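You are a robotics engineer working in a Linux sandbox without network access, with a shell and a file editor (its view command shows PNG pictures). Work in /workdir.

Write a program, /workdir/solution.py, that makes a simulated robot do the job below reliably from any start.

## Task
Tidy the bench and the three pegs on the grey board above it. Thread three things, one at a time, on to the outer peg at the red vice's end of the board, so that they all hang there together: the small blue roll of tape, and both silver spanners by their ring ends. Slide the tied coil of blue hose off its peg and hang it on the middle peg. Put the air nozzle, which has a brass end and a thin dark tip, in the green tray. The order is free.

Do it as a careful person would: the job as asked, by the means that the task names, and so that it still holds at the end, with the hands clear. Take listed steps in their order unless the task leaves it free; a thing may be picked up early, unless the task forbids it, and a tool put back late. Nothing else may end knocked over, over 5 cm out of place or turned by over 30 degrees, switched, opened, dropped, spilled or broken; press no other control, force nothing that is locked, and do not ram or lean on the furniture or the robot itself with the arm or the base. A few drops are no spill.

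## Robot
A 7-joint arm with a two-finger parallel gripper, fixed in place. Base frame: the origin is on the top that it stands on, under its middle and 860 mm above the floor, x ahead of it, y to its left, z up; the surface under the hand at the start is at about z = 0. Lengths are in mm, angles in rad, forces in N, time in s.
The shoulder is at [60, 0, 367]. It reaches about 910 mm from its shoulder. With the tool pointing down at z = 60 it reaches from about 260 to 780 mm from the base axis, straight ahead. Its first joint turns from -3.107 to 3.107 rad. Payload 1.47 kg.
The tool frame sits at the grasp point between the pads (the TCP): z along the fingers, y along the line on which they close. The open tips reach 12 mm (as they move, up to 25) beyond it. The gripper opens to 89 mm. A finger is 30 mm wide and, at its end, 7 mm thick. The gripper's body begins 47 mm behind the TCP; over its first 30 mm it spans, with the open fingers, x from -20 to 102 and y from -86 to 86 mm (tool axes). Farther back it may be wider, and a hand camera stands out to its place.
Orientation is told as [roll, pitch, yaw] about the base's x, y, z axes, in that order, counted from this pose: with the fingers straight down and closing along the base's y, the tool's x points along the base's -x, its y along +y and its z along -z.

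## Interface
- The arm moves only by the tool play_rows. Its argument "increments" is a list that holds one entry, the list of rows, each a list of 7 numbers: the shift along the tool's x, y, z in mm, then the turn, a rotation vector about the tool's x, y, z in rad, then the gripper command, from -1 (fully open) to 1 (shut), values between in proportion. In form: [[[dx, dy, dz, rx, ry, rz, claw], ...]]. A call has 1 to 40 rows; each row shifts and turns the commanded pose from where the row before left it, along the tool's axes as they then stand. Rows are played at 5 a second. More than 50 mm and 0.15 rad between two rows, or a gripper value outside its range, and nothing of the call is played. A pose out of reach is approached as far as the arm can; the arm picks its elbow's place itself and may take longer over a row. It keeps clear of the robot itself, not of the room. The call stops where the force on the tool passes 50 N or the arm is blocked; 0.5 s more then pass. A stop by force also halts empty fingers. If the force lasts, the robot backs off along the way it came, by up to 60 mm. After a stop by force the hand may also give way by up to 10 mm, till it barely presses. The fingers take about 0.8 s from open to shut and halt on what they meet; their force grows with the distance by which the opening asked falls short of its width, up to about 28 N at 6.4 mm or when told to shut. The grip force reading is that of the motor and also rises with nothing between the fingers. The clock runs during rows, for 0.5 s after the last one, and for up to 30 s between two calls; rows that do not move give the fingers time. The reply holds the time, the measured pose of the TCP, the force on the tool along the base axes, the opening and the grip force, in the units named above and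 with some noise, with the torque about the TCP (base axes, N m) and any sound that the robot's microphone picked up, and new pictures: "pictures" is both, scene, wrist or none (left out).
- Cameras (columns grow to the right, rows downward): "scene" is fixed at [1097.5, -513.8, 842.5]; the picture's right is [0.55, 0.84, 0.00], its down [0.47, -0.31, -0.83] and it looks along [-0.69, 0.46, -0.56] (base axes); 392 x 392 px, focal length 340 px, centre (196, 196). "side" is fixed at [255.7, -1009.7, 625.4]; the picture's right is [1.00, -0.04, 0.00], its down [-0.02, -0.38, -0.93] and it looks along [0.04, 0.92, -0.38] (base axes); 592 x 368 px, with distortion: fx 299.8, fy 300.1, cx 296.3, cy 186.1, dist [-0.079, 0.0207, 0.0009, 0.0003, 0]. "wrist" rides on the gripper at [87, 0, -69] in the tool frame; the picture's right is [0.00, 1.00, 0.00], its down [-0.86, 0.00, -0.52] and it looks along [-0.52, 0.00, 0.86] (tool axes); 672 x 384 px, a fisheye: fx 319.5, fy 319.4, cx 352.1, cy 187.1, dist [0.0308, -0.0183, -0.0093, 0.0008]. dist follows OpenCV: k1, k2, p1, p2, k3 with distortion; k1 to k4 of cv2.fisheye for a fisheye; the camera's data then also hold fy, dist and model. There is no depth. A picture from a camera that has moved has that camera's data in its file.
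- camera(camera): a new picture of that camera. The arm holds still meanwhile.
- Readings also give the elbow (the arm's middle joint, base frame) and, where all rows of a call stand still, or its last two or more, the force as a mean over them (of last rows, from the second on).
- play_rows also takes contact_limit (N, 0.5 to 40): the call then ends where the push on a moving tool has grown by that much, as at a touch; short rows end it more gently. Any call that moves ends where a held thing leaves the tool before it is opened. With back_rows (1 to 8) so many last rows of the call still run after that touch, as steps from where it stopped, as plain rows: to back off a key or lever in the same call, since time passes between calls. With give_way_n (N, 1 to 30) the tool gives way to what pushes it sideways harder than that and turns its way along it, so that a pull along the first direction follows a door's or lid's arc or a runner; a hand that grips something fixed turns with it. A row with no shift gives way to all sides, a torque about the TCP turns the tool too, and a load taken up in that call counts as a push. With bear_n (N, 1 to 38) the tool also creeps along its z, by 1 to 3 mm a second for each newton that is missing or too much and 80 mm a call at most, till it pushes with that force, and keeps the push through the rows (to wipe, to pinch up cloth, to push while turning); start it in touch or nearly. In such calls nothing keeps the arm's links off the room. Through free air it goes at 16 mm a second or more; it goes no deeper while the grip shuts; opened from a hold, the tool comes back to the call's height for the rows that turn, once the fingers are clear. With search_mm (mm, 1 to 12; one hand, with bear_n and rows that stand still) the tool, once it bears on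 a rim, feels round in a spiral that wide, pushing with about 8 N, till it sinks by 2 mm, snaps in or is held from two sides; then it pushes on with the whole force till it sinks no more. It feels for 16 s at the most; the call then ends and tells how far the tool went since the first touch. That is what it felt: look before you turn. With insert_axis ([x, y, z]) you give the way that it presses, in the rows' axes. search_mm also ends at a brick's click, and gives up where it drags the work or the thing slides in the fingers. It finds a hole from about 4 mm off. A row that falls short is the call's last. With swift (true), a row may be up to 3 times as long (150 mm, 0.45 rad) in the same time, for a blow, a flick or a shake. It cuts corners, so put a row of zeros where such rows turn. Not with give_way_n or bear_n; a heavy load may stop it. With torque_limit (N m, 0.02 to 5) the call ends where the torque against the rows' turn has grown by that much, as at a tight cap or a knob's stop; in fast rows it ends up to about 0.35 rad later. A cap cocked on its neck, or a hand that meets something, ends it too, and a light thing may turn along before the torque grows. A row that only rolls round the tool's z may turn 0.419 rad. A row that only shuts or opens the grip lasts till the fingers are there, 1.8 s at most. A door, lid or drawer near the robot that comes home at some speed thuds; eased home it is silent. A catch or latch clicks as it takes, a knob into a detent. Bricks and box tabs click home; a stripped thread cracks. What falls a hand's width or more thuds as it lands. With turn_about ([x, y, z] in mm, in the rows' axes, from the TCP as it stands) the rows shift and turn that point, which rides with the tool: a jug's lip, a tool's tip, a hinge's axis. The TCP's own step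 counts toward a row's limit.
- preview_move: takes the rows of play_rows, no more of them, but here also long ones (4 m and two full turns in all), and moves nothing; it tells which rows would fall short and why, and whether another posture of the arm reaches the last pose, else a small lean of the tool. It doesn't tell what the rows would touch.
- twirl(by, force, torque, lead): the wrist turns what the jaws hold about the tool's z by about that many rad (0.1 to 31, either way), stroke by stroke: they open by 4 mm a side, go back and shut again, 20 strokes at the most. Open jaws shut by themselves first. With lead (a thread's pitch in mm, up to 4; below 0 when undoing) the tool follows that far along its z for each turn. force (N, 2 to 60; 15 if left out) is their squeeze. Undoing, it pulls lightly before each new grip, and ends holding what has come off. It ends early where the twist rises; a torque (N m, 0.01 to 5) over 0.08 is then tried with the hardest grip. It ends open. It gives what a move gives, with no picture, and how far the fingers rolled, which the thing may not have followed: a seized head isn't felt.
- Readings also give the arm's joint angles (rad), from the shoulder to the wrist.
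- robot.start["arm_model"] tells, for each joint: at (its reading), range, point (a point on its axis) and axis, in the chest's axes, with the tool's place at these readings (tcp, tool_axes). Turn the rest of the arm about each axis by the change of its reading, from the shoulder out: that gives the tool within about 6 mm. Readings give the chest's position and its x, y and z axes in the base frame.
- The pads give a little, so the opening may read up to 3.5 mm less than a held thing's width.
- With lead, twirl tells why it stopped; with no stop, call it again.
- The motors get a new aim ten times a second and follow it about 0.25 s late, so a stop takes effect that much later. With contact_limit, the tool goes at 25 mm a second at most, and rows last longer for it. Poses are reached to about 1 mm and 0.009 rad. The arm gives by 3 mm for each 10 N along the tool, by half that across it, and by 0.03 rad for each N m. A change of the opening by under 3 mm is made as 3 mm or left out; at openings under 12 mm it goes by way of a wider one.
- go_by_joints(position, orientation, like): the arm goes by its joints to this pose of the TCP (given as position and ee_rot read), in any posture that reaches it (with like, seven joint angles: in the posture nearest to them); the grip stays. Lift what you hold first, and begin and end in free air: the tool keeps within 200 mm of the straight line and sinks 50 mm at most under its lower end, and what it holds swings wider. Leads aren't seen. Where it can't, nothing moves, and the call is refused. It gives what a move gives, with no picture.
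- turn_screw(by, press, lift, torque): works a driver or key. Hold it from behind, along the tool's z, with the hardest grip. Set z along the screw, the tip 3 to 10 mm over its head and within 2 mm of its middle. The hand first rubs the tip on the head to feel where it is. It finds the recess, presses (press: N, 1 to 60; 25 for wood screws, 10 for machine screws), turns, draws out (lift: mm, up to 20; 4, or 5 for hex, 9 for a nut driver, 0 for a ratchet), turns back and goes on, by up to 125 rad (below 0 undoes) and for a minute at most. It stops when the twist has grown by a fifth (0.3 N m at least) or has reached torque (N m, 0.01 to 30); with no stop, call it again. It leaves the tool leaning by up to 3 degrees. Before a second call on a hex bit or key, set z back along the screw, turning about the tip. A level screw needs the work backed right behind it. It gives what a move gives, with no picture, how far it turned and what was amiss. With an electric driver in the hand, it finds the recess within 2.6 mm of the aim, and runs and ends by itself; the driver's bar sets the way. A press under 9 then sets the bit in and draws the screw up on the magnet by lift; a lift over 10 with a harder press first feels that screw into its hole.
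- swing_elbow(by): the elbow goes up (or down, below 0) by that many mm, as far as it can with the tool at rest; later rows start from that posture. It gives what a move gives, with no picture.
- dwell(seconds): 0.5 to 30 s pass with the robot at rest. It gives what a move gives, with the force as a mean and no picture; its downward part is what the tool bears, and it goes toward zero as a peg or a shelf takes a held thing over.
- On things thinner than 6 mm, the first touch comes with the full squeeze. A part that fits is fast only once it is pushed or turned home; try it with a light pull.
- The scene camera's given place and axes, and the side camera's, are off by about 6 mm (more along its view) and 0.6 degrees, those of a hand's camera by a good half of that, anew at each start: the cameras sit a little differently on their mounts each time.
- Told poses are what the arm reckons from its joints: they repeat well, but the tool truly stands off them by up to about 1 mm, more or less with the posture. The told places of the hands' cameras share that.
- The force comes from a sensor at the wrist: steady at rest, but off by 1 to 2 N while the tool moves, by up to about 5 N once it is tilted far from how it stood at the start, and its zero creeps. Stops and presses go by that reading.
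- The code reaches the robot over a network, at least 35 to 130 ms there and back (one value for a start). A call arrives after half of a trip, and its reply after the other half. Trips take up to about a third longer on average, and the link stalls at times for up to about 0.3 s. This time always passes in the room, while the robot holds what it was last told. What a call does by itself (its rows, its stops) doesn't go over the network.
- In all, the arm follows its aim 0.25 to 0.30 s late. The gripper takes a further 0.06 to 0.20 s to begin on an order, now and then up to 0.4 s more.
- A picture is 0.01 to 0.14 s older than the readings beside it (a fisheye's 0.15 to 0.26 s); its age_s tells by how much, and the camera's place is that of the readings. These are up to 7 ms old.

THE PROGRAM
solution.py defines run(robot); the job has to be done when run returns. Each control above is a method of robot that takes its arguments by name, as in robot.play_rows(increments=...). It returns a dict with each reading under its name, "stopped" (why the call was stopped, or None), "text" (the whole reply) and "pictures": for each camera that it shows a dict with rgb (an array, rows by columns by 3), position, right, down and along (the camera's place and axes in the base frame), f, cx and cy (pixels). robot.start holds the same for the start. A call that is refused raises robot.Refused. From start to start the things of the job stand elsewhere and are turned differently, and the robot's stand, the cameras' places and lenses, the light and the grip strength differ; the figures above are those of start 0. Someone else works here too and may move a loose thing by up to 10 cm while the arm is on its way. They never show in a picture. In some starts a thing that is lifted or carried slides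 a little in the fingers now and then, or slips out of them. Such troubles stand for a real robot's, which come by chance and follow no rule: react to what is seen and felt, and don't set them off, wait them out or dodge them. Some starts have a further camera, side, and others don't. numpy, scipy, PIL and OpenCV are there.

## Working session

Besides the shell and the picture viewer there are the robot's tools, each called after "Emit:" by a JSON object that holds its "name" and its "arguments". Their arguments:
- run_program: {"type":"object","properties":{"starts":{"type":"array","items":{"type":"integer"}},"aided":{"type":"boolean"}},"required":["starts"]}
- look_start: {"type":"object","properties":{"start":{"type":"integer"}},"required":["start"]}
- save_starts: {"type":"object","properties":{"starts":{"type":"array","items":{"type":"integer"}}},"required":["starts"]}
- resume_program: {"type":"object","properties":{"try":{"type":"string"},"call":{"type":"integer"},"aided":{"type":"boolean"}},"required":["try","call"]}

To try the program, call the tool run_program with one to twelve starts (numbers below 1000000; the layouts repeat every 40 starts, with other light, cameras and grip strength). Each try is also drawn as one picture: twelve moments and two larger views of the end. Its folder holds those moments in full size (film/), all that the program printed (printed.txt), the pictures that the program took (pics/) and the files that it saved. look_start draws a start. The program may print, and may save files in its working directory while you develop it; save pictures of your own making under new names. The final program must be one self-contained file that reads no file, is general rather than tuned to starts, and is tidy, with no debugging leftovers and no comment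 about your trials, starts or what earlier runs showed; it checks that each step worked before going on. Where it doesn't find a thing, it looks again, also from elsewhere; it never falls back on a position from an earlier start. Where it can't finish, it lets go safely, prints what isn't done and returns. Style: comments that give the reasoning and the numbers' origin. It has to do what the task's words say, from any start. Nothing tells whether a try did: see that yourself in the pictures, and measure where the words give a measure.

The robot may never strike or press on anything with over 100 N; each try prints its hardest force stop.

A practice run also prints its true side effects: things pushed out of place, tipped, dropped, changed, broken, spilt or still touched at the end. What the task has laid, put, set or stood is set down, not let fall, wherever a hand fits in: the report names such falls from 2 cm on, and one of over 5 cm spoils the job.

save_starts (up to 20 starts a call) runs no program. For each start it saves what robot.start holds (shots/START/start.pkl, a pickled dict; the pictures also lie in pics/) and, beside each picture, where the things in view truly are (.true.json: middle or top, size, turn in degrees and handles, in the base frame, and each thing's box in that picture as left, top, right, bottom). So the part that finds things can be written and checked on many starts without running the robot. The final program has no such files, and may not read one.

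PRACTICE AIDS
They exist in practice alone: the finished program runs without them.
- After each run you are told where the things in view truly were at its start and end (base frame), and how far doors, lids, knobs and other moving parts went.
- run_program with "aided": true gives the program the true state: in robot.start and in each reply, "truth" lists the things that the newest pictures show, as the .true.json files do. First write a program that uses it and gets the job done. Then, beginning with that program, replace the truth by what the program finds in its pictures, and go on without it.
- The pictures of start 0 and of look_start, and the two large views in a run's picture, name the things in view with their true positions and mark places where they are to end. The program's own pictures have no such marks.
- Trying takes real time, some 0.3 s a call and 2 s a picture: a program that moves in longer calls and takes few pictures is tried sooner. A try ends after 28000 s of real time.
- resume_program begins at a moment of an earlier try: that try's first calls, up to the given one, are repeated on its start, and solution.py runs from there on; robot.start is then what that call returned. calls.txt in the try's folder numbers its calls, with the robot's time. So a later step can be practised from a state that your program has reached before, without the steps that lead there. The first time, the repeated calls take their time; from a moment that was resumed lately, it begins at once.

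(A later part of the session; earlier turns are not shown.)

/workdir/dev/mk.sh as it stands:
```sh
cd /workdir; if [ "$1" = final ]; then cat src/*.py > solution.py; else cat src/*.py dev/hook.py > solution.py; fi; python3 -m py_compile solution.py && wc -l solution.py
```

```bash
cd /workdir; sed -n 1,400p src/80_job.py
```

```text
# ------------------------------------------------------------------------------------ the job

SURE_OF_RING = 0.62
TO_HANG = {SPANNER: 2, TAPE: 1}


class Worker:
    """Knows the room, plans the arm's ways through it and backs out of those that fail."""

    def __init__(self, robot):
        self.arm = Arm(robot)
        self.eye = Eye(self.arm)
        self.board = None
        self.coil = None       # its centre and the level direction into the board
        self.way = None        # the way that the tool is on, if it has left free air
        self.blocked = []      # the tool's poses where ways were given up

    def room(self, low=False, near=False):
        """The gaps of spheres to the room: low lets them down to the bench, near between the pegs."""
        def gaps(centres, radii):
            if self.board:
                ahead = self.board.gaps(centres, near)
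            elif self.coil:
                ahead = (self.coil[0] - centres) @ self.coil[1] - 90
            else:  # nothing is known yet, so the arm stays about as close as it started
                ahead = 470 - np.linalg.norm(centres[..., :2], axis=-1)
            floor = np.where(radii > 15, 0, -99) if low else TRANSIT_Z  # fingers and loads may touch the bench
            bumps = [np.linalg.norm(centres - bump, axis=-1) - 20 for bump in self.arm.bumps]
            return np.minimum.reduce([ahead, centres[..., 2] - floor, *bumps]) - radii
        return gaps

    def visit(self, pose, near=False):
        """Goes to a pose in free air; False if it cannot be reached."""
        room, self.way = self.room(near=near), None
        return self.arm.travel(self.arm.postures([pose], room), room)

    def choose(self, ways, room, clutter=None, surcharge=lambda way: 0, enough=5):
        """The best few of the ways that the arm can go, best first; nearness to clutter only costs.

        The surcharge takes long to work out, so only the most promising ways are asked for it.
        """
        queue, bare = [], len(hand_spheres(OPEN))
        for way in ways:
            centres, radii = way.spheres()
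            if min(room(centres, radii).min(), clear_of_stand(centres, radii).min()) > 0:
                # Fingers, hand and load count by themselves, or a close neighbour of the thing would hide all else.
                part = np.where(np.arange(len(radii)) < bare, radii > 8, 2)
                fingers, way.crowded, load = (crowding(clutter, centres[:, part == k], radii[part == k])
                                              for k in range(3))
                cost = way.cost + way.crowded + 0.6 * fingers + 0.3 * load + 6 * sum(map(way.passes, self.blocked))
                heapq.heappush(queue, (cost, len(queue), way, False))
        good = []
        while queue and len(good) < enough:
            cost, number, way, asked = heapq.heappop(queue)
            if not asked:
                heapq.heappush(queue, (cost + surcharge(way), number, way, True))
                continue
            way.clutter, way.postures = clutter, self.arm.postures(way.path, room, way.hand, clutter, seeds=40)
            if way.postures:
                effort, _, last = way.postures[0]
                way.crowded = max(way.crowded, self.arm.model.crowding(last[None], clutter)[0])
                good.append((cost + effort, way))
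        return [way for _, way in sorted(good, key=lambda g: g[0])]

    def begin(self, ways, room):
        """Goes to the start of the first of these ways that can be come to, and gives that way."""
        self.way = None
        for way in ways:
            postures = way.postures + self.arm.postures(way.path, room, way.hand, way.clutter, seeds=200)
            if self.arm.travel(sorted(postures, key=lambda posture: posture[0]), self.room()):
                self.way = way
                return way
        raise Failed("the arm has no way there")

    def back_out(self):
        """Goes back along the way; it is enough to get as far as free air."""
        arm = self.arm
        try:
            arm.retrace(self.way.path, step=8, contact_limit=15)
            self.way = None
        except Failed:
            if arm.model.clearance(arm.joints[None], arm.hand(), self.room())[0] > 0:
                self.way = None
            elif not felt(arm.reading["stopped"]):  # the arm itself could not, so the next try differs in posture
                arm.move_elbow()
            raise

    def let_go(self, opening):
        self.arm.set_opening(opening)
        self.arm.load = NO_LOAD


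class BoardWorker(Worker):
    """Finds the board and its pegs, and moves the coil."""

    def find_coil(self):
        self.coil = find_coil(self.eye.look())
        self.arm.set_opening(8)  # open fingers would stand in the way near the pegs
        axis = self.arm.model.shoulder * [1, 1, 0]
        first = bearing(self.arm.pose[0] - axis)
        for (height, pitch), aside in itertools.product(((680, 20), (560, 0)), (0, 65, -65, 130, -130, 180)):
            azimuth = first + aside * DEG
            place = axis + 270 * heading(azimuth) + height * UP
            if not self.coil and self.visit(camera_pose(place, azimuth, pitch * DEG)):
                self.coil = find_coil(self.eye.look())
        if not self.coil:
            raise Failed("the coil is not to be seen")

    def find_board(self):
        """The coil shows where the board is; the free pegs stand in a row with it."""
        self.find_coil()
        views = []
        for aside, back, up in ((0, 260, 200), (240, 230, 160), (110, 250, 210), (0, 230, 150), (-110, 250, 210),
                                (-240, 260, 160)):
            centre, into = self.coil
            place = centre + aside * np.cross(into, UP) - back * into + up * UP
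            if not self.visit(camera_pose(place, bearing(into), 12 * DEG)):
                continue
            views.append(self.eye.look())
            self.coil = refit_coil(views, centre, into, 25)[:2]
            for other in views[:-1]:
                pegs = pegs_beside([other, views[-1]], *self.coil)[:2]
                if len(pegs) == 2 and np.linalg.norm(pegs[1] + self.coil[0] - 2 * pegs[0]) < 100:  # evenly spaced
                    (middle, outer), into, _, misses = fit_pegs(views, pegs, self.coil[1], self.eye.mount)
                    if min(map(len, misses)) > 1:  # one sighting does not tell how far off a peg is
                        self.board = Board([2 * middle - outer, middle, outer], into)
                        return self.measure_peg(2, views)
        raise Failed("the two free pegs are not to be seen")

    def measure_peg(self, index, views=()):
        """Looks at an outer peg from close by and from several sides, which also gives the camera's mount."""
        board, close = self.board, []
        self.arm.set_opening(8)
        # Rolled about its line of sight, the camera shows by how much it sits off its told place.
        for aside, up, roll in ((-40, 20, 0), (-35, 45, 0), (-25, 30, -90), (0, 40, 0), (25, 30, 90), (35, 45, 0),
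                                (40, 20, 0), (0, 30, 60), (0, 30, -60), (-20, 25, 0), (20, 25, 0)):
            azimuth = bearing(board.into) + aside * DEG
            sight = heading(azimuth) * np.cos(up * DEG) - UP * np.sin(up * DEG)
            axes = turn(sight * roll * DEG) @ camera_pose(0, azimuth - aside * DEG / 2 * (not roll), (up - 20) * DEG)[1]
            if len(close) < 7 and self.visit((board.bends[index] - 140 * sight - axes @ CAMERA, axes), near=True):
                close.append(self.eye.look())
        bends, into, mount, misses = fit_pegs([*views, *close], board.bends[[1, index]], board.into, None)
        if sum(miss < 1.5 for miss in misses[1]) < 3:
            raise Failed("the peg could not be measured")
        row = [2 * bends[0] - bends[1], *bends]  # the third peg stands as far off on the other side
        self.board, self.eye.mount = Board(row if index == 2 else row[::-1], into), mount

    def look_at_coil(self):
        """Measures the coil from two sides; gives the peg that it hangs on, or None."""
        (centre, _), views, into = self.coil, [], self.board.into
        for aside, back in ((0, 190), (25, 190), (-25, 190), (45, 170), (-45, 170)):
            azimuth = bearing(into) + aside * DEG
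            if len(views) < 2 and self.visit(camera_pose(centre - back * heading(azimuth) + 110 * UP, azimuth, 0)):
                views.append(self.eye.look())
        for bend in sorted(self.board.bends, key=lambda bend: np.linalg.norm(bend - centre)):
            guess = bend + into * ROD_LENGTH / 2 - UP * COIL_SAG
            *coil, quality = refit_coil(views, *refit_coil(views, guess, into, 30)[:2])
            if quality > 0.7 and np.linalg.norm(coil[0] - guess) < ROD_LENGTH / 2 + 8:
                self.coil = tuple(coil)
                return int(np.argmin(np.linalg.norm(self.board.bends - bend, axis=1)))
        return None

    def ways_for_coil(self, hung):
        """Ways that grip the coil, lift it off its peg, and bring it round and down to that centre."""
        (centre, normal), into = self.coil, self.board.into
        # It hangs by the inside of its top turn; 28 mm higher, a peg's tip passes well inside it.
        lift = 28 * UP
        out, before = (c + lift - into * ((c - self.board.bends[1]) @ into + 55) for c in (centre, hung))
        stations = (centre - 110 * into, centre, centre + lift, out, before, hung + lift, hung, hung - 110 * into)
        # The bundle is gripped at a side, where the coil's weight cannot tip it, and just off the ties.
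        for at, pitch, yaw in itertools.product((25, -25, 155, 205), (0, 20, -20, 40), (0, 20, -20)):
            radial = np.cross(normal, UP) * np.cos(at * DEG) + UP * np.sin(at * DEG)
            axes = tool_axes(normal, UP - radial * radial[2]) @ turn([yaw * DEG, 0, 0]) @ turn([0, -pitch * DEG, 0])
            path = [(station + COIL_RADIUS * radial - 10 * axes[:, 2], axes) for station in stations]
            yield Way(abs(pitch) / 20 + abs(yaw) / 10, path, hand_spheres(44), opening=44, before=before)

    def back_off(self):
        """Makes the way out a straight one from the board, which leaves what hangs there alone."""
        depth = (self.arm.pose[0] - self.board.bends[1]) @ self.board.into
        self.way.path = [moved(self.arm.pose, -max(depth + 85, 20) * self.board.into), self.arm.pose]

    def move_coil(self):
        arm, room = self.arm, self.room(near=True)
        peg = self.look_at_coil()
        if peg == 1:
            return
        if peg is None:
            raise Failed("the coil is on no peg")
        hung = self.board.bends[1] + self.board.into * ROD_LENGTH / 2 - UP * COIL_SAG
        arm.set_opening(44)
        way = self.begin(self.choose(self.ways_for_coil(hung), room), room)
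        try:
            arm.go(way.path[1:2], step=8, contact_limit=4)
            if not 3 < arm.set_opening(0) < 16:
                raise Failed("the fingers missed the coil")
            arm.go(way.path[2:5], step=6, contact_limit=5)
            self.hang_coil(way)
        except Failed:
            if arm.claw > 0.99 and arm.opening > 3:  # still held, so it goes back to where it hung
                arm.retrace(way.path[1:7], step=6, contact_limit=8)
            raise
        finally:
            self.let_go(way.opening)
            self.back_off()
        arm.retrace(way.path, step=12)
        self.coil = (hung, self.board.into)
        if self.look_at_coil() != 1:
            raise Failed("the coil is not seen on the middle peg")

    def hang_coil(self, way):
        """From before the middle peg, brings the held coil over its tip and lowers it till it rests."""
        arm, slid = self.arm, np.zeros(3)
        for _ in range(3):
            now, _, quality = refit_coil([self.eye.look()], way.before + slid, self.coil[1], 25)
            slid = now - way.before if quality > 0.4 else slid
            path = [moved(pose, -slid) for pose in (way.path[4], way.path[5], moved(way.path[6], 8 * UP))]
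            if not arm.follow(path, step=5, contact_limit=4):
                if arm.touch(-22 * UP, 1.2, 2) and arm.opening > 3:
                    return
            if arm.opening < 3:
                raise Failed("the coil has slipped out of the fingers")
            arm.retrace(way.path[4:5] + path, step=6)
        raise Failed("the coil did not come to rest on the middle peg")


class BenchWorker(BoardWorker):
    """Finds the things on the bench, takes them up and puts them down."""

    def __init__(self, robot):
        super().__init__(robot)
        self.bench = Bench()
        self.arm.risk = self.bench.risk
        self.seen = {kind: [] for kind in KINDS}      # the things on the bench, the next to take first
        self.glimpses = {kind: [] for kind in KINDS}  # poor likenesses where the mat was bare before
        self.searches = dict.fromkeys(KINDS, 0)       # how often the whole bench was searched in vain
        self.lost_at = {}                             # where each kind of thing was last known to be
        self.fell_at = dict.fromkeys(KINDS)           # where one has last slipped out of the fingers
        self.studied = []                             # the places that have been looked at from all round
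        self.missed = []                              # (place, manner) of the grips and pushes that did not work
        self.shape = self.held = None                 # what the hand holds, and its frame in the tool's
        self.nozzle_laid = False                      # whether the hand has set it down in the tray

    def forget(self, kind, thing):
        self.seen[kind] = [other for other in self.seen[kind] if not thing.overlaps(other)]

    def misses(self, thing):
        """The manners in which the hand has failed to move a thing from about where it lies."""
        return [manner for place, manner in self.missed if thing.distance(place) < 25]

    def scan(self):
        """Looks, notes all that shows on the bench, and forgets what has left bare mat in its place."""
        if not self.shape and self.arm.claw > -1:
            self.arm.set_opening(OPEN)  # which takes the fingers out of the middle of the picture
        view = self.eye.look()
        self.bench.add(view)
        bare = material(view, "bare") * view.shows()
        for kind in KINDS:
            self.seen[kind] = [thing for thing in self.seen[kind] if view.sample(bare, thing.points).mean() < 0.85]
            for thing in self.bench.find(view, kind, self.fell_at[kind]):
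                if thing.sure and all(thing.rank > rival.rank for rival in self.seen[kind] if thing.overlaps(rival)):
                    self.forget(kind, thing)
                    self.seen[kind] = sorted(self.seen[kind] + [thing], key=lambda thing: -thing.rank)
                elif kind in self.lost_at and thing.distance(self.lost_at[kind]) < 350 and self.bench.was_bare(thing):
                    self.glimpses[kind].append(thing)

    def survey(self, enough, aside=0.0):
        """Looks over the bench, round the robot from the board on, till enough() says so."""
        axis = self.arm.model.shoulder * [1, 1, 0]
        first = bearing(self.board.into if self.board else self.arm.pose[0] - axis)
        sense = np.sign(np.cross(self.board.into, self.board.across)[2]) if self.board else 1
        for k, turned in enumerate((45, 90, 135, 0, -45, 180, -90, -135)):
            if k >= 3 and enough():
                break
            azimuth = first + sense * (turned * DEG + aside)
            # The camera looks 31 degrees back toward the robot; the fingers lean out to make up for it.
            for radius, pitch in ((400, 80), (620, 60))[::-1 if k % 2 else 1]:
                places = (axis + (radius - nearer) * heading(azimuth) + 490 * UP for nearer in (0, 80, 160))
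                if any(self.visit(camera_pose(place, azimuth, pitch * DEG)) for place in places):
                    self.scan()

    def look_round(self, point, enough):
        """Looks down at a place of the bench, from up to three sides, till enough() says so."""
        outward, looks = bearing(point - self.arm.model.shoulder), 0
        for back, aside in ((0, 0), (150, 0), (100, 170), (100, -170), (250, 100), (250, -100), (330, 0), (-150, 0)):
            place = point * [1, 1, 0] + turn(UP * outward) @ [-back, aside, 420]
            pitch = 70 * DEG - np.arctan2(back, 420)
            if any(self.visit(camera_pose(place, outward + yaw * DEG, pitch)) for yaw in (0, 50, -50)):
                self.scan()
                looks += 1
                if enough() or looks == 3:
                    break

    def locate(self, kind):
        """The next thing of that kind to take; if none is known, it is looked for.

        One that has fallen may lie partly on something, where it is a poor likeness of itself. That will
        do if nothing better turns up on the whole bench and two views show it in the same place.
        """
        self.glimpses[kind] = []
        if not self.seen[kind] and kind in self.lost_at:
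            self.look_round(self.lost_at[kind], lambda: self.seen[kind])
        while not self.seen[kind]:
            pairs = itertools.combinations(sorted(self.glimpses[kind], key=lambda thing: -thing.score), 2)
            twice = [a for a, b in pairs if a.distance(b.place) < 6]
            if twice and self.searches[kind]:
                self.seen[kind] = twice[:1]
            elif self.searches[kind] < 2:
                self.survey(lambda: self.seen[kind], 22 * DEG * self.searches[kind])
                self.searches[kind] += not self.seen[kind]
            else:
                raise Missing(f"no {kind.name} is to be seen on the bench")
        return self.seen[kind][0]

    def spot(self, view, kind):
        """Finds the next thing to take again, which may have been moved by 10 cm; notes and gives it, or None."""
        self.bench.add(view)
        was = self.seen[kind].pop(0)
        self.lost_at[kind] = was.place
        found = [thing for thing in self.bench.find(view, kind, self.fell_at[kind], was.place, 130)
                 if thing.sure or thing.distance(was.place) < 10]  # in its old place, a part will do
        if not found:
            return None
        thing = min(found, key=lambda thing: thing.distance(was.place))
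        end_for_end = thing.distance(was.place) < 10 and thing.frame[1][:, 0] @ was.frame[1][:, 0] < -0.98
        if end_for_end and thing.score < was.score:  # with one end hidden, the better likeness tells which is which
            thing = Thing(was.shape, was.score, refine(view, was.shape, was.frame, telling=self.bench.telling)[1])
        self.forget(kind, thing)
        self.seen[kind].insert(0, thing)
        return thing

    def clutter(self, without=None):
        """The gaps of spheres to what stands on the bench, but for that thing."""
        known = [thing for things in self.seen.values() for thing in things]
        unknown = self.bench.clutter(known)
        return lambda centres, radii: np.minimum.reduce(
            [unknown(centres)] + [gaps_to(thing, centres) for thing in known if thing is not without]) - radii

    def aim(self, way, kind, allowed, hidden):
        """Looks, and corrects a way to where its thing lies now; False if that is far off.

        If more than that share of the thing is hidden, the picture cannot tell and the way stays.
        """
        view, was = self.eye.look(), self.seen[kind][0]
        if 1 - in_sight(view, was.points).mean() > hidden:
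            return True
        now = self.spot(view, kind)
        if now is None or now.shape is not was.shape:
            return False
        change = displacement(was.shape, was.frame, now.frame)
        if now.distance(was.place) > allowed or abs(bearing(change[1][:, 0])) > 8 * DEG:
            return False
        way.path[1:] = [compose(change, pose) for pose in way.path[1:]]
        return True

    def come_to(self, kind, plan):
        """Goes down to just above a thing, on one of the ways that plan(thing, tight) gives with their room.

        Someone may move the thing meanwhile, so it is looked at from the top of the way and again from close by.
        """
        for _ in range(7):
            thing = self.locate(kind)
            tight = any(thing.distance(place) < 100 for place in self.studied)
            ways, room = plan(thing, tight)
            troubled = not ways or ways[0].crowded > 1.5 or any(map(ways[0].passes, self.blocked)) or self.misses(thing)
            if troubled and not tight:
                self.studied.append(thing.place)  # more views cut the clutter down to its true size
                self.look_round(thing.place, lambda: False)
                continue
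            if not ways:  # it may be a look-alike; if not, the next search finds it again
                self.forget(kind, thing)
            way = self.begin(ways, room)
            if self.aim(way, kind, 6, hidden=0.4):
                if not self.shape:
                    self.arm.set_opening(way.opening)
                self.arm.go(way.path[1:2], step=10, contact_limit=5)
                if self.aim(way, kind, 9, hidden=0.6):
                    return way
                self.arm.go(way.path[:1], step=15)
                if not self.seen[kind]:
                    self.blocked.append(way.path[-1])
        raise Failed(f"the {kind.name} was never where it had been seen")

    def settle(self, path, sink=0.0):
        """Follows a path down till it touches, which is expected sink below its end; gives how much higher it was."""
        arm = self.arm
        stopped = (arm.follow(path[:-1] + [moved(path[-1], (9 - sink) * UP)], step=6, contact_limit=4)
                   or arm.follow([moved(arm.pose, -30 * UP)], step=1.5, contact_limit=2.5))
        if not felt(stopped):
            raise Failed(stopped or "nothing was felt where the bench should be")
        return arm.pose[0][2] - path[-1][0][2] + sink

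    def holds(self):
        return bool(self.shape) and WIDTHS[self.shape][0] < self.arm.opening < WIDTHS[self.shape][1]

    def let_go(self, opening):
        super().let_go(opening)
        self.shape = self.held = None
```

```bash
cd /workdir; sed -n 400,760p src/80_job.py; cat dev/hook.py
```

```text
    def check_grip(self):
        """Looks how the held thing sits in the fingers now; True if the picture showed it."""
        view = self.eye.look()
        if not self.holds():
            raise Failed(f"the {self.shape.name} has slipped out of the fingers")
        if self.shape is SPANNER:
            score, held = fit_ring(view, self.held)
        else:
            score, frame = refine(view, self.shape, compose(view.pose, self.held), 16)
            held = compose(invert(view.pose), frame)
        sure = score > (SURE_OF_RING if self.shape is SPANNER else self.shape.sure)
        if sure:
            self.held, self.arm.load = held, carried(self.shape, held)
        return sure

    def awkwardness(self, place):
        """The arm is most at ease about 450 mm from its shoulder."""
        return abs(np.linalg.norm((place - self.arm.model.shoulder)[:2]) - 450) / 100

    def cost_of_shift(self, thing, shift, clutter):
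        """What it costs to slide a thing that far; infinite if that may lose it or take the tray along."""
        swept, radii = thing.points + np.array([0.3, 0.65, 1])[:, None, None] * shift, thing.shape.spheres[:, 3]
        left, was = self.bench.from_edge(swept[-1]), self.bench.from_edge(thing.points)
        before, after = self.awkwardness(thing.place), self.awkwardness(thing.place + shift)
        at_edge = left.min() < 25 and left.mean() < was.mean() + 30  # one that juts out need only come further in
        at_tray = any(gaps_to(tray, swept).min() < min(gaps_to(tray, thing.points).min(), 6)
                      for tray in self.seen[TRAY])
        if at_edge or at_tray or after > max(before, 2.5):
            return np.inf
        return 2 * (after - before) + crowding(clutter, swept, radii) + 0.3 * crowding(clutter, swept[-1], radii + 20)

    def useful_pushes(self, thing, clutter, tight):
        """The ways to topple, rake or drag a thing, with the cost of where they take it."""
        shape, frame = thing.shape, thing.frame
        if thing.stands:
            ways = list(ways_to_topple(shape, frame, self.board, tight))
        else:
            ways = [] if shape is TAPE else list(ways_to_rake(shape, frame, self.board, tight))
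            shifts = [far * frame[1] @ heading(angle * DEG) for far in (70, 25) for angle in range(0, 360, 30)]
            shifts.sort(key=lambda shift: self.cost_of_shift(thing, shift, clutter))
            ways += ways_to_drag(shape, frame, self.board, shifts[:3]) if tight else ()
        for way in ways:
            way.cost += self.cost_of_shift(thing, way.shift, clutter)
        return [way for way in ways if way.cost < np.inf]

    def spares_tray(self, kind, way):
        """Whether no wall of the tray is under or between the fingers: it would be dragged or lifted along."""
        trays = [tray for tray in self.seen[TRAY] if tray.distance(way.path[-1][0]) < 300]
        if not trays:
            return True
        narrowest = WIDTHS[kind][0] if way.manner == "grip" else way.opening
        hand = np.vstack([hand_spheres(opening) for opening in np.linspace(narrowest, way.opening, 4)])
        centres = np.array([placed(pose, hand[:, :3]) for pose in through(way.path[1:], 15, 1.0)])
        return all((gaps_to(tray, centres) - hand[:, 3]).min() > 0.5 for tray in trays)

    def push(self, kind, way):
        """Goes down behind or on a thing, makes the last stroke of the way, and looks where that has left the thing."""
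        arm, stroke, was = self.arm, way.path[-1][0] - way.path[-2][0], self.seen[kind][0].place
        self.missed.append((was, way.manner))  # which counts only if it is found there again
        if way.manner == "topple":
            arm.go(way.path[2:-1], step=5, contact_limit=4)
        elif self.settle(way.path[2:-1]) > (8 if way.manner == "drag" else 4):
            raise Failed(f"the fingers came down on something by the {kind.name}")
        if way.manner == "drag":
            stopped = (arm.play([[0.0] * 6 + [arm.claw]] * 4, bear_n=5)
                       or arm.follow([moved(arm.pose, stroke)], step=4, bear_n=5, contact_limit=10))
        else:
            arm.follow([moved(arm.pose, 1.5 * UP)])
            stopped = arm.touch(stroke, 5, 6)
        if stopped:
            self.blocked.append(arm.pose)
        arm.follow([moved(arm.pose, 25 * UP - 5 * unit(stroke) * (way.manner != "drag"))], step=12, contact_limit=15)
        arm.go(way.path[1::-1], step=12, contact_limit=8)
        self.way = None
        self.seen[kind].pop(0)
        self.look_round(was + way.shift, lambda: any(thing.distance(was) < 150 for thing in self.seen[kind]))

    def grip(self, shape, way):
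        arm = self.arm
        self.missed.append((self.seen[shape][0].place, way.manner))  # till the fingers have it
        # The fingertips move forward as they close; open, they touch the bench that much lower.
        sink = 1 - (tip_reach(np.mean(WIDTHS[shape])) - tip_reach(way.opening)) * way.path[-1][1][2, 2]
        # It may lie on a rag or in the tray; after a fall, also on the foot of the gauge or the like.
        if self.settle(way.path[2:], sink) > (11 if self.fell_at[shape] is None else 35):
            raise Failed(f"the fingers came down on something beside the {shape.name}")
        arm.follow([moved(arm.pose, max(sink, 1) * UP)])
        if not WIDTHS[shape][0] < arm.shut() < WIDTHS[shape][1]:
            raise Failed(f"the fingers stand {arm.opening:.0f} mm apart, so they have not got the {shape.name}")
        self.missed.pop()
        self.bench.vacate(self.seen[shape].pop(0))
        self.shape, self.held, arm.load = shape, way.held, carried(shape, way.held)
        arm.go(way.path[-2:0:-1], step=8, contact_limit=8)
        self.check_grip()
        arm.go(way.path[:1], step=15)

    def set_down(self, way, leeway):
        """Lowers the held thing and lets it go, unless it meets something more than leeway too early."""
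        if self.settle(way.path[2:]) > leeway:
            raise Failed(f"the {self.shape.name} met something before it was down")
        self.seen[self.shape].insert(0, Thing(self.shape, 0.0, way.frame))
        self.let_go(way.opening)
        self.arm.go(way.path[-2::-1], step=15)

    def lay_aside(self):
        """Lays the held thing where there is room to grip it in any way."""
        shape, room = self.shape, self.room(low=True)
        frames = [(self.awkwardness(place), lying(place, yaw * DEG)) for yaw in range(0, 360, 45)
                  for place in sorted(self.bench.free_places(shape.radius + 15), key=self.awkwardness)[:32:2]]
        way = self.begin(self.choose(ways_to_put(shape, self.held, frames, self.board), room, self.clutter()), room)
        self.arm.go(way.path[1:2], step=10, contact_limit=5)
        self.set_down(way, 35)  # it may have pivoted in the fingers, so that one end hangs low

    def take(self, shape, sequels):
        """Takes a thing up in a grip for which sequels(its frame in the tool's) gives a way to go on.

        Where it lies too awkwardly for that, it is first raked into the open, or gripped anyhow and laid there.
        """
        room, known = self.room(low=True), {}

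        def surcharge(way):
            if not way.fit:
                return 0
            key = way.held[0].tobytes() + way.held[1].tobytes()
            if key not in known:
                known[key] = sequels(way.held)
            way.fit = bool(known[key])
            return min(known[key][0].cost, DETOUR - 0.5) if way.fit else DETOUR

        def plan(thing, tight):
            self.arm.set_opening(OPEN)
            clutter = self.clutter(thing)
            ways = [] if thing.stands else list(ways_to_grip(shape, thing.frame, self.board, tight))
            ways = [way for way in ways + self.useful_pushes(thing, clutter, tight) if self.spares_tray(shape, way)]
            misses = self.misses(thing)
            for way in ways:
                way.cost += 2.5 * misses.count(way.manner)  # with each, something unseen is likelier to be in the way
                # The fingertips have to feel the bench, so they should not come down beyond its edge.
                tips = placed(way.path[-1 if way.manner == "grip" else -2], [0, 0, tip_reach(way.opening)])
                way.cost += DETOUR * (not self.bench.from_edge(tips))
            return self.choose(ways, room, clutter, surcharge), room

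        for _ in range(4):
            way = self.come_to(shape, plan)
            if way.manner != "grip":
                self.push(shape, way)
                continue
            self.grip(shape, way)
            if way.fit:
                return
            self.lay_aside()
        raise Failed(f"the {shape.name} cannot be gripped as it has to be")

    def ways_into_tray(self, tray, held, tight=False, clutter=None, enough=1):
        def room(centres, radii):
            return np.minimum(self.room(low=True)(centres, radii), gaps_to(tray, centres) - radii)

        ways = ways_to_put(NOZZLE, held, places_in_tray(tray.frame), self.board, tight)
        return self.choose(ways, room, clutter, enough=enough), room

    def nozzle_in_tray(self):
        """Looks whether the nozzle lies in the tray, with both its ends inside the walls."""
        self.seen[NOZZLE] = []
        self.look_round(self.locate(TRAY).place, lambda: self.seen[NOZZLE])
        tray = invert(self.locate(TRAY).frame)
        ends = [placed(compose(tray, nozzle.frame), [[-45, 0, 0], [45, 0, 0]]) for nozzle in self.seen[NOZZLE]]
        return any((tray_outline(end[:, 0], end[:, 1]) < 0).all() for end in ends)

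    def tidy_nozzle(self):
        """One that has merely fallen into the tray is taken up and set down properly."""
        if self.nozzle_laid and self.nozzle_in_tray():
            return
        self.nozzle_laid, tray = False, self.locate(TRAY)
        self.take(NOZZLE, lambda held: self.ways_into_tray(tray, held)[0])
        way = self.come_to(TRAY, lambda tray, tight: self.ways_into_tray(tray, self.held, tight, self.clutter(), 5))
        self.check_grip()
        way.path[1:] = [compose(compose(pose, way.held), invert(self.held)) for pose in way.path[1:]]
        try:
            self.set_down(way, 12)  # on the tray's rim it would touch 27 mm early
        finally:
            self.nozzle_laid = not self.shape  # also if only the way back has failed
        if not self.nozzle_in_tray():
            raise Failed("the nozzle is not seen in the tray")


class Job(BenchWorker):
    """Threads things on to the peg, and sees the whole job through."""

    def __init__(self, robot):
        super().__init__(robot)
        self.peg = None                       # the index of the peg at the vice's end
        self.hung = dict.fromkeys(TO_HANG, 0)
        self.counted = True                   # whether the peg has been looked at since the hand was there
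        self.bad_passes = 0                   # how often a hole has failed to pass over the peg's tip

    def choose_peg(self):
        if self.bench.vice[1] is None:
            self.survey(lambda: self.bench.vice[1] is not None, 22 * DEG)
        if self.bench.vice[1] is None:
            raise Missing("the red vice is not to be seen")
        peg = 2 if (self.bench.vice[1] - self.board.bends[1]) @ self.board.across > 0 else 0
        if peg == 0:  # the other one was measured when the board was found
            self.measure_peg(peg)
        self.peg = peg

    def ways_to_hang(self, shape, held, depth, enough=1):
        """The ways on to the peg; those that start well back over the bench and lean back are preferred."""
        hand, hole = hand_spheres(WIDTHS[shape][1] + 10), hole_in(shape, held)
        rolls = (0, 12, -12) if shape is SPANNER else (0, 25, -25, 60, -60)
        ways = []
        for roll, back, lean in itertools.product(rolls, (310, 240, 160, 80), (14, 7, 0)):
            course = (self.board.bends[self.peg], self.board.into, depth, roll * DEG, back, lean)
            ways.append(Way(abs(roll) / 10 + (310 - back) / 90 + (14 - lean) / 4, threading(hole, *course), hand,
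                            course=course, opening=WIDTHS[shape][1] + 14))
        return self.choose(ways, self.room(near=True), enough=enough)

    def look_at_hole(self, pose):
        """Finds how the load sits in the fingers; a ring that does not stand out there may do so a little lower."""
        for lower in (0, 40):
            self.arm.go([moved(pose, -lower * UP)], step=20)
            if self.check_grip() or self.shape is TAPE:  # the tape's hole is wide enough without
                return hole_in(self.shape, self.held)
        raise Failed("the spanner's ring is not to be seen in the hand")

    def thread(self, depth):
        """Leads the held thing on to the peg and lowers it till it rests there."""
        arm, shape, bend, into = self.arm, self.shape, self.board.bends[self.peg], self.board.into
        way = self.begin(self.ways_to_hang(shape, self.held, depth, 3), self.room(near=True))
        play = (RING_RADII if shape is SPANNER else TAPE_RADII)[0] - ROD_RADIUS
        self.counted = False
        for _ in range(3):
            hole = self.look_at_hole(way.path[1])
            # After two bad passes the peg is taken to be a little off, and the aim feels round by the golden angle.
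            aside = 0.55 * (RING_RADII[0] - ROD_RADIUS) * (self.bad_passes > 1) * heading(2.4 * self.bad_passes)
            way.path[2:] = threading(compose(hole, (aside, np.eye(3))), *way.course)[2:]
            arm.go(way.path[2:3], step=15)
            arm.go(way.path[3:4], step=5, contact_limit=4)
            arm.follow(way.path[4:], step=2.5, angle=0.05, contact_limit=3)
            # Well past the bend, it may stop at what hangs there. It is round the rod if it cannot
            # sink by more than its play.
            reached = (compose(arm.pose, hole)[0] - bend) @ into
            if self.holds() and reached > 10 and arm.touch(-(play + 6) * UP, 1.0, 2) and self.holds():
                return
            if not self.holds():
                if reached > -8:  # the tip is through the hole, so the peg may have it now
                    arm.set_opening(way.opening)
                self.back_off()
                raise Failed(f"the {shape.name} has slipped out of the fingers")
            self.bad_passes += 1
            arm.retrace(way.path[1:], step=4, angle=0.06, contact_limit=12)
        raise Failed(f"the {shape.name} does not go on to the peg")

    def look_at_peg(self):
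        """Counts what hangs on the peg; a count other than the expected one has to show twice."""
        bend, into, counts = self.board.bends[self.peg], self.board.into, []
        outer = np.sign(np.cross(into, UP) @ (bend - self.board.bends[1]))
        for aside in (42, -42, 34, -34):
            azimuth = bearing(into) + outer * aside * DEG
            place = bend + 30 * into - 210 * heading(azimuth)
            if any(self.visit(camera_pose(place, azimuth, pitch * DEG)) for pitch in (-8, 0)):
                view = self.eye.look()
                counts.append({SPANNER: spanners_hanging(view, bend, into), TAPE: tape_hanging(view, bend, into)})
                if counts[-1] == self.hung or counts[-1] in counts[:-1]:
                    self.hung = counts[-1]
                    break
        for shape, wanted in TO_HANG.items():  # what still shows on the bench does not hang
            if self.hung[shape] + len(self.seen[shape]) > wanted:
                places, self.seen[shape] = [thing.place for thing in self.seen[shape]], []
                for place in places:
                    self.look_round(place, lambda: True)
                plain = sum(thing.score > shape.sure + 0.1 for thing in self.seen[shape])
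                self.hung[shape] = min(self.hung[shape], max(wanted - plain, 0))
        self.counted = True

    def hang(self, shape, wanted):
        """Sees to it that so many things of that shape hang on the peg."""
        if self.peg is None:
            self.choose_peg()
        if not self.counted:
            self.look_at_peg()
        if self.hung[shape] >= wanted:
            return
        # Each thing goes 4 mm before the last; the first stays clear of the peg's flange, and the tape
        # goes no deeper than keeps the peg's tip out of the palm.
        back = ROD_LENGTH - 13 - sum(n * (other.thickness + 4) for other, n in self.hung.items())
        depth = min(back - shape.thickness / 2, 34 if shape is TAPE else ROD_LENGTH)
        self.take(shape, lambda held: self.ways_to_hang(shape, held, depth))
        self.thread(depth)
        self.let_go(self.way.opening)
        self.hung[shape] += 1
        self.back_off()
        self.arm.retrace(self.way.path, step=10)
        self.look_at_peg()
        if self.hung[shape] < wanted:
            raise Failed(f"the {shape.name} is not seen on the peg")

    def recover(self):
        """After a failed step: backs out into free air, lays down what is held, looks for what has fallen."""
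        arm, way = self.arm, self.way
        arm.rest()
        slipped = None if self.holds() else self.shape
        # What slides out of the pads may wedge itself in the links behind them, which keeps the fingers ajar.
        in_hand = self.shape and arm.claw > 0.99 and arm.opening > 2
        if way and not slipped:
            self.blocked.append(arm.pose)
        if not in_hand and (slipped or arm.claw > 0.99):
            self.let_go(way.opening if way else OPEN)
        place = arm.pose[0]
        if way:
            self.back_out()
        if in_hand:
            self.lay_aside()
            place = arm.pose[0]
        if slipped:
            self.lost_at[slipped] = self.fell_at[slipped] = place
            known, self.searches[slipped] = len(self.seen[slipped]), 0
            self.look_round(place, lambda: len(self.seen[slipped]) > known)

    def attempt(self, step, *arguments):
        """Tries a step, again after a failure; gives None, or why it could not be done."""
        patience, deadline = 18, self.arm.reading["time"] + 1200  # a step takes about 100 s
        while patience > 0 and self.arm.reading["time"] < deadline:
            try:
                if self.way or self.shape:
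                    self.recover()
                step(*arguments)
                self.way = None
                return None
            except Missing as failure:
                return str(failure)
            except (Failed, self.arm.robot.Refused) as failure:
                reason = str(failure)
                patience -= 1 if self.shape and not self.holds() else 3  # a slip is only bad luck
        return reason

    def work(self):
        """Does each step, then goes over them again, as each looks first whether it is done and still holds."""
        no_board = self.attempt(self.find_board)
        steps = {"the coil on the middle peg": (self.move_coil,), "the nozzle in the tray": (self.tidy_nozzle,),
                 "a spanner on the peg": (self.hang, SPANNER, 1), "both spanners on the peg": (self.hang, SPANNER, 2),
                 "the tape on the peg": (self.hang, TAPE, 1)}
        for _ in range(2):
            undone = {}
            for goal, (step, *arguments) in steps.items():
                if step == self.tidy_nozzle and not any(self.seen.values()):
                    self.attempt(self.survey, lambda: len(self.seen[SPANNER]) > 1 and all(self.seen.values()))
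                undone[goal] = step != self.tidy_nozzle and no_board or self.attempt(step, *arguments)
            self.counted = self.peg is None
        self.attempt(lambda: None)  # backs out and lays down, should the last step have failed
        for goal, reason in undone.items():
            if reason:
                print(f"Not done: {goal} ({reason})")


def run(robot):
    Job(robot).work()


# ---- DEV HOOKS
import pickle, sys, time, traceback
np.set_printoptions(suppress=True, precision=1, linewidth=200)
_views=[]; _stack=[]; _J=[None]
def _say(*a): print('%6.1f'%(_J[0].arm.reading.get('time',0) if _J[0] else 0),' '*len(_stack),*a,flush=True)
def _short(x):
    if isinstance(x,Shape): return x.name
    if isinstance(x,Thing): return '%s%.2f %s/%.0f'%('^'*(x.stands),x.score,x.place[:2],bearing(x.frame[1][:,0])/DEG)
    if isinstance(x,Way): return 'Way(%.1f cr%.1f end=%s z=%s x%.0f n=%d%s)'%(x.cost,x.crowded,x.path[-1][0],np.round(x.path[-1][1][:,2]*100),bearing(x.path[-1][1][:,0])/DEG,len(x.path),' back%d/%d'%x.course[-2:] if hasattr(x,'course') else ' '+x.manner.upper()+str(x.shift[:2]) if x.shift is not None else ' unfit' if x.held is not None and not x.fit and not hasattr(x,'frame') else '')
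    if isinstance(x,tuple) and len(x)==2 and isinstance(x[1],np.ndarray) and x[1].shape==(3,3): return '%s/%.0f'%(x[0],bearing(x[1][:,0])/DEG)
    if isinstance(x,(tuple,list)): return '['+' '.join(_short(y) for y in x[:3])+']'
    if callable(x) or isinstance(x,(View,dict)) or hasattr(x,'__next__'): return ''
    if isinstance(x,float): return '%.2f'%x
    return str(x)
def _wrap(cls,name,args=True,pre=False):
    f=getattr(cls,name) if cls else globals()[name]
    def g(*a,**k):
        s=name+'('+(' '.join(_short(x) for x in a[1 if cls else 0:]) if args else '')+')'
        if pre: _say('>',s)
        _stack.append(name); t=time.process_time()
        try: r=f(*a,**k)
        except Exception as e:
            _stack.pop(); _say('!',s,repr(e)); raise
        _stack.pop(); t=time.process_time()-t
        if not pre or r is not None: _say(s,'=',_short(r),'cpu%.0f'%t if t>3 else '')
        return r
    setattr(cls,name,g) if cls else globals().__setitem__(name,g)
_look=Eye.look
def look(self):
    v=_look(self); _views.append(dict(tag='/'.join(_stack),picture=v.picture,pose=v.pose,opening=v.opening,mount=self.mount,gains=self.gains,held=_J[0].held,truth=self.arm.reading.get('truth'),time=self.arm.reading['time'],board=_J[0].board and (_J[0].board.bends.copy(),_J[0].board.into))); return v
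Eye.look=look
_play=Arm.play
def play(self,rows,**o):
    r=_play(self,rows,**o)
    if self.reading.get('heard'): _say('HEARD',self.reading['heard'])
    if r: _say('stop:',r[:70],'F',self.force,'at',self.pose[0])
    if r and 'blocked' in r and _J[0].board:
        J=_J[0]; c,rr=self.model.spheres(self.joints,self.hand()); c,rr=c[0,4:19],rr[4:19]
        _say('BLOCK q',self.joints.round(2).tolist(),'plan',J.way and J.way.postures and J.way.postures[0][2].round(2).tolist(),'board',(J.board.gaps(c,False)-rr).round().astype(int).tolist(),'near',(J.board.gaps(c,True)-rr).round().astype(int).tolist(),'clutter',J.clutter()(c,rr).round().astype(int).tolist())
    return r
Arm.play=play
_swing=Arm.swing
def swing(self,goal):
    a=self.joints
    if len(self.load):
        P=self.model.forward(np.linspace(a,goal,12))[0]; _say('carry dq %.1f risk mean %.2f max %.2f zmax %.0f'%(np.abs(goal-a).max(),self.risk(P).mean(),self.risk(P).max(),P[:,2].max()))
    try: return _swing(self,goal)
    finally:
        if self.reading.get('heard'): _say('HEARD',self.reading['heard'])
        if np.abs(self.joints-goal).max()>0.25: _say('SWING from',a.round(2).tolist(),'to',goal.round(2).tolist(),'got',self.joints.round(2).tolist(),self.pose[0])
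Arm.swing=swing
_visit=Job.visit
def visit(self,pose,near=False):
    r=_visit(self,pose,near)
    if not r and _stack and _stack[-1] in ('find_board','look_at_coil'): _say('no visit',pose[0])
    return r
Job.visit=visit
_lg=Job.let_go
def let_go(self,o):
    if self.shape and not self.holds(): _say('LETGO',self.shape.name,'w',self.arm.opening,'at',self.arm.pose[0],'z',self.arm.pose[1][:,2]*100)
    f=self.arm.force; _lg(self,o)
Job.let_go=let_go
_settle=Job.settle
def settle(self,*a):
    try: return _settle(self,*a)
    except Failed: _say('settle at',self.arm.pose[0],self.arm.reading['text'][-200:].replace('\n',' | ')); raise
Job.settle=settle
_init=Job.__init__
def init(self,robot): _J[0]=self; _init(self,robot)
Job.__init__=init
for n in 'find_board measure_peg move_coil survey take push tidy_nozzle hang lay_aside recover thread choose_peg'.split():
    if hasattr(Job,n): _wrap(Job,n,pre=True)
for n in 'settle look_at_coil nozzle_in_tray'.split(): _wrap(Job,n)
for n in 'begin'.split(): _wrap(Job,n,False)
for n in 'fit_ring spanners_hanging tape_hanging'.split():
    if n in globals(): _wrap(None,n,False)
_fit=fit_pegs
def fit_pegs(*a):
    r=_fit(*a); _say('pegs',r[0].tolist() and np.round(r[0],1).tolist(),'%.1f'%(bearing(r[1])/DEG),'mount',r[2][:3],np.round(r[2][3:]/DEG,2).tolist(),[np.round(m,1).tolist() for m in r[3]]); return r
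_cg=Job.check_grip
def check_grip(self):
    h=self.held; r=_cg(self); _say('grip',self.shape.name,r,'w',self.arm.opening,'f',self.arm.reading['finger_force'],'moved',self.held[0]-h[0],turn_between(h[1],self.held[1])/DEG); return r
Job.check_grip=check_grip
_sp=Job.spot
def spot(self,v,kind):
    was=self.seen[kind][0]; r=_sp(self,v,kind); _say('spot',kind.name,_short(was),'->',_short(r)); return r
Job.spot=spot
_lr=Job.look_round
def look_round(self,*a):
    _lr(self,*a); _say('round',a[0],{k.name:[_short(t) for t in v] for k,v in self.seen.items()})
Job.look_round=look_round
_sv=Job.survey
def survey(self,*a):
    _sv(self,*a); _say('seen',{k.name:[_short(t) for t in v] for k,v in self.seen.items()},'vice',self.bench.vice)
Job.survey=survey
import builtins,io
_out=io.StringIO()
def print(*a,**k): builtins.print(*a,file=_out)
_run=run
def run(robot):
    try: _run(robot)
    except Exception: print('CRASH',traceback.format_exc()[-900:])
    finally:
        [pickle.dump(_views[i:i+30],open('views%03d.pkl'%i,'wb')) for i in range(0,min(len(_views),240),30)]; _say('END views',len(_views),'cpu %.0f'%time.process_time())
        open('log.txt','w').write(_out.getvalue())
        L=_out.getvalue().splitlines()
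        builtins.print('\n'.join(l[:170] for l in L if 'CRASH' in l or (' ! ' in l and not any(l[l.index('Fail') if 'Fail' in l else 0:]==m[m.index('Fail') if 'Fail' in m else 0:] and l[:6]==m[:6] for m in L[:L.index(l)])) or 'END' in l or 'ot done' in l)[-900:])
```

```bash
cd /workdir; sh dev/mk.sh
```

```text
2211 solution.py
```

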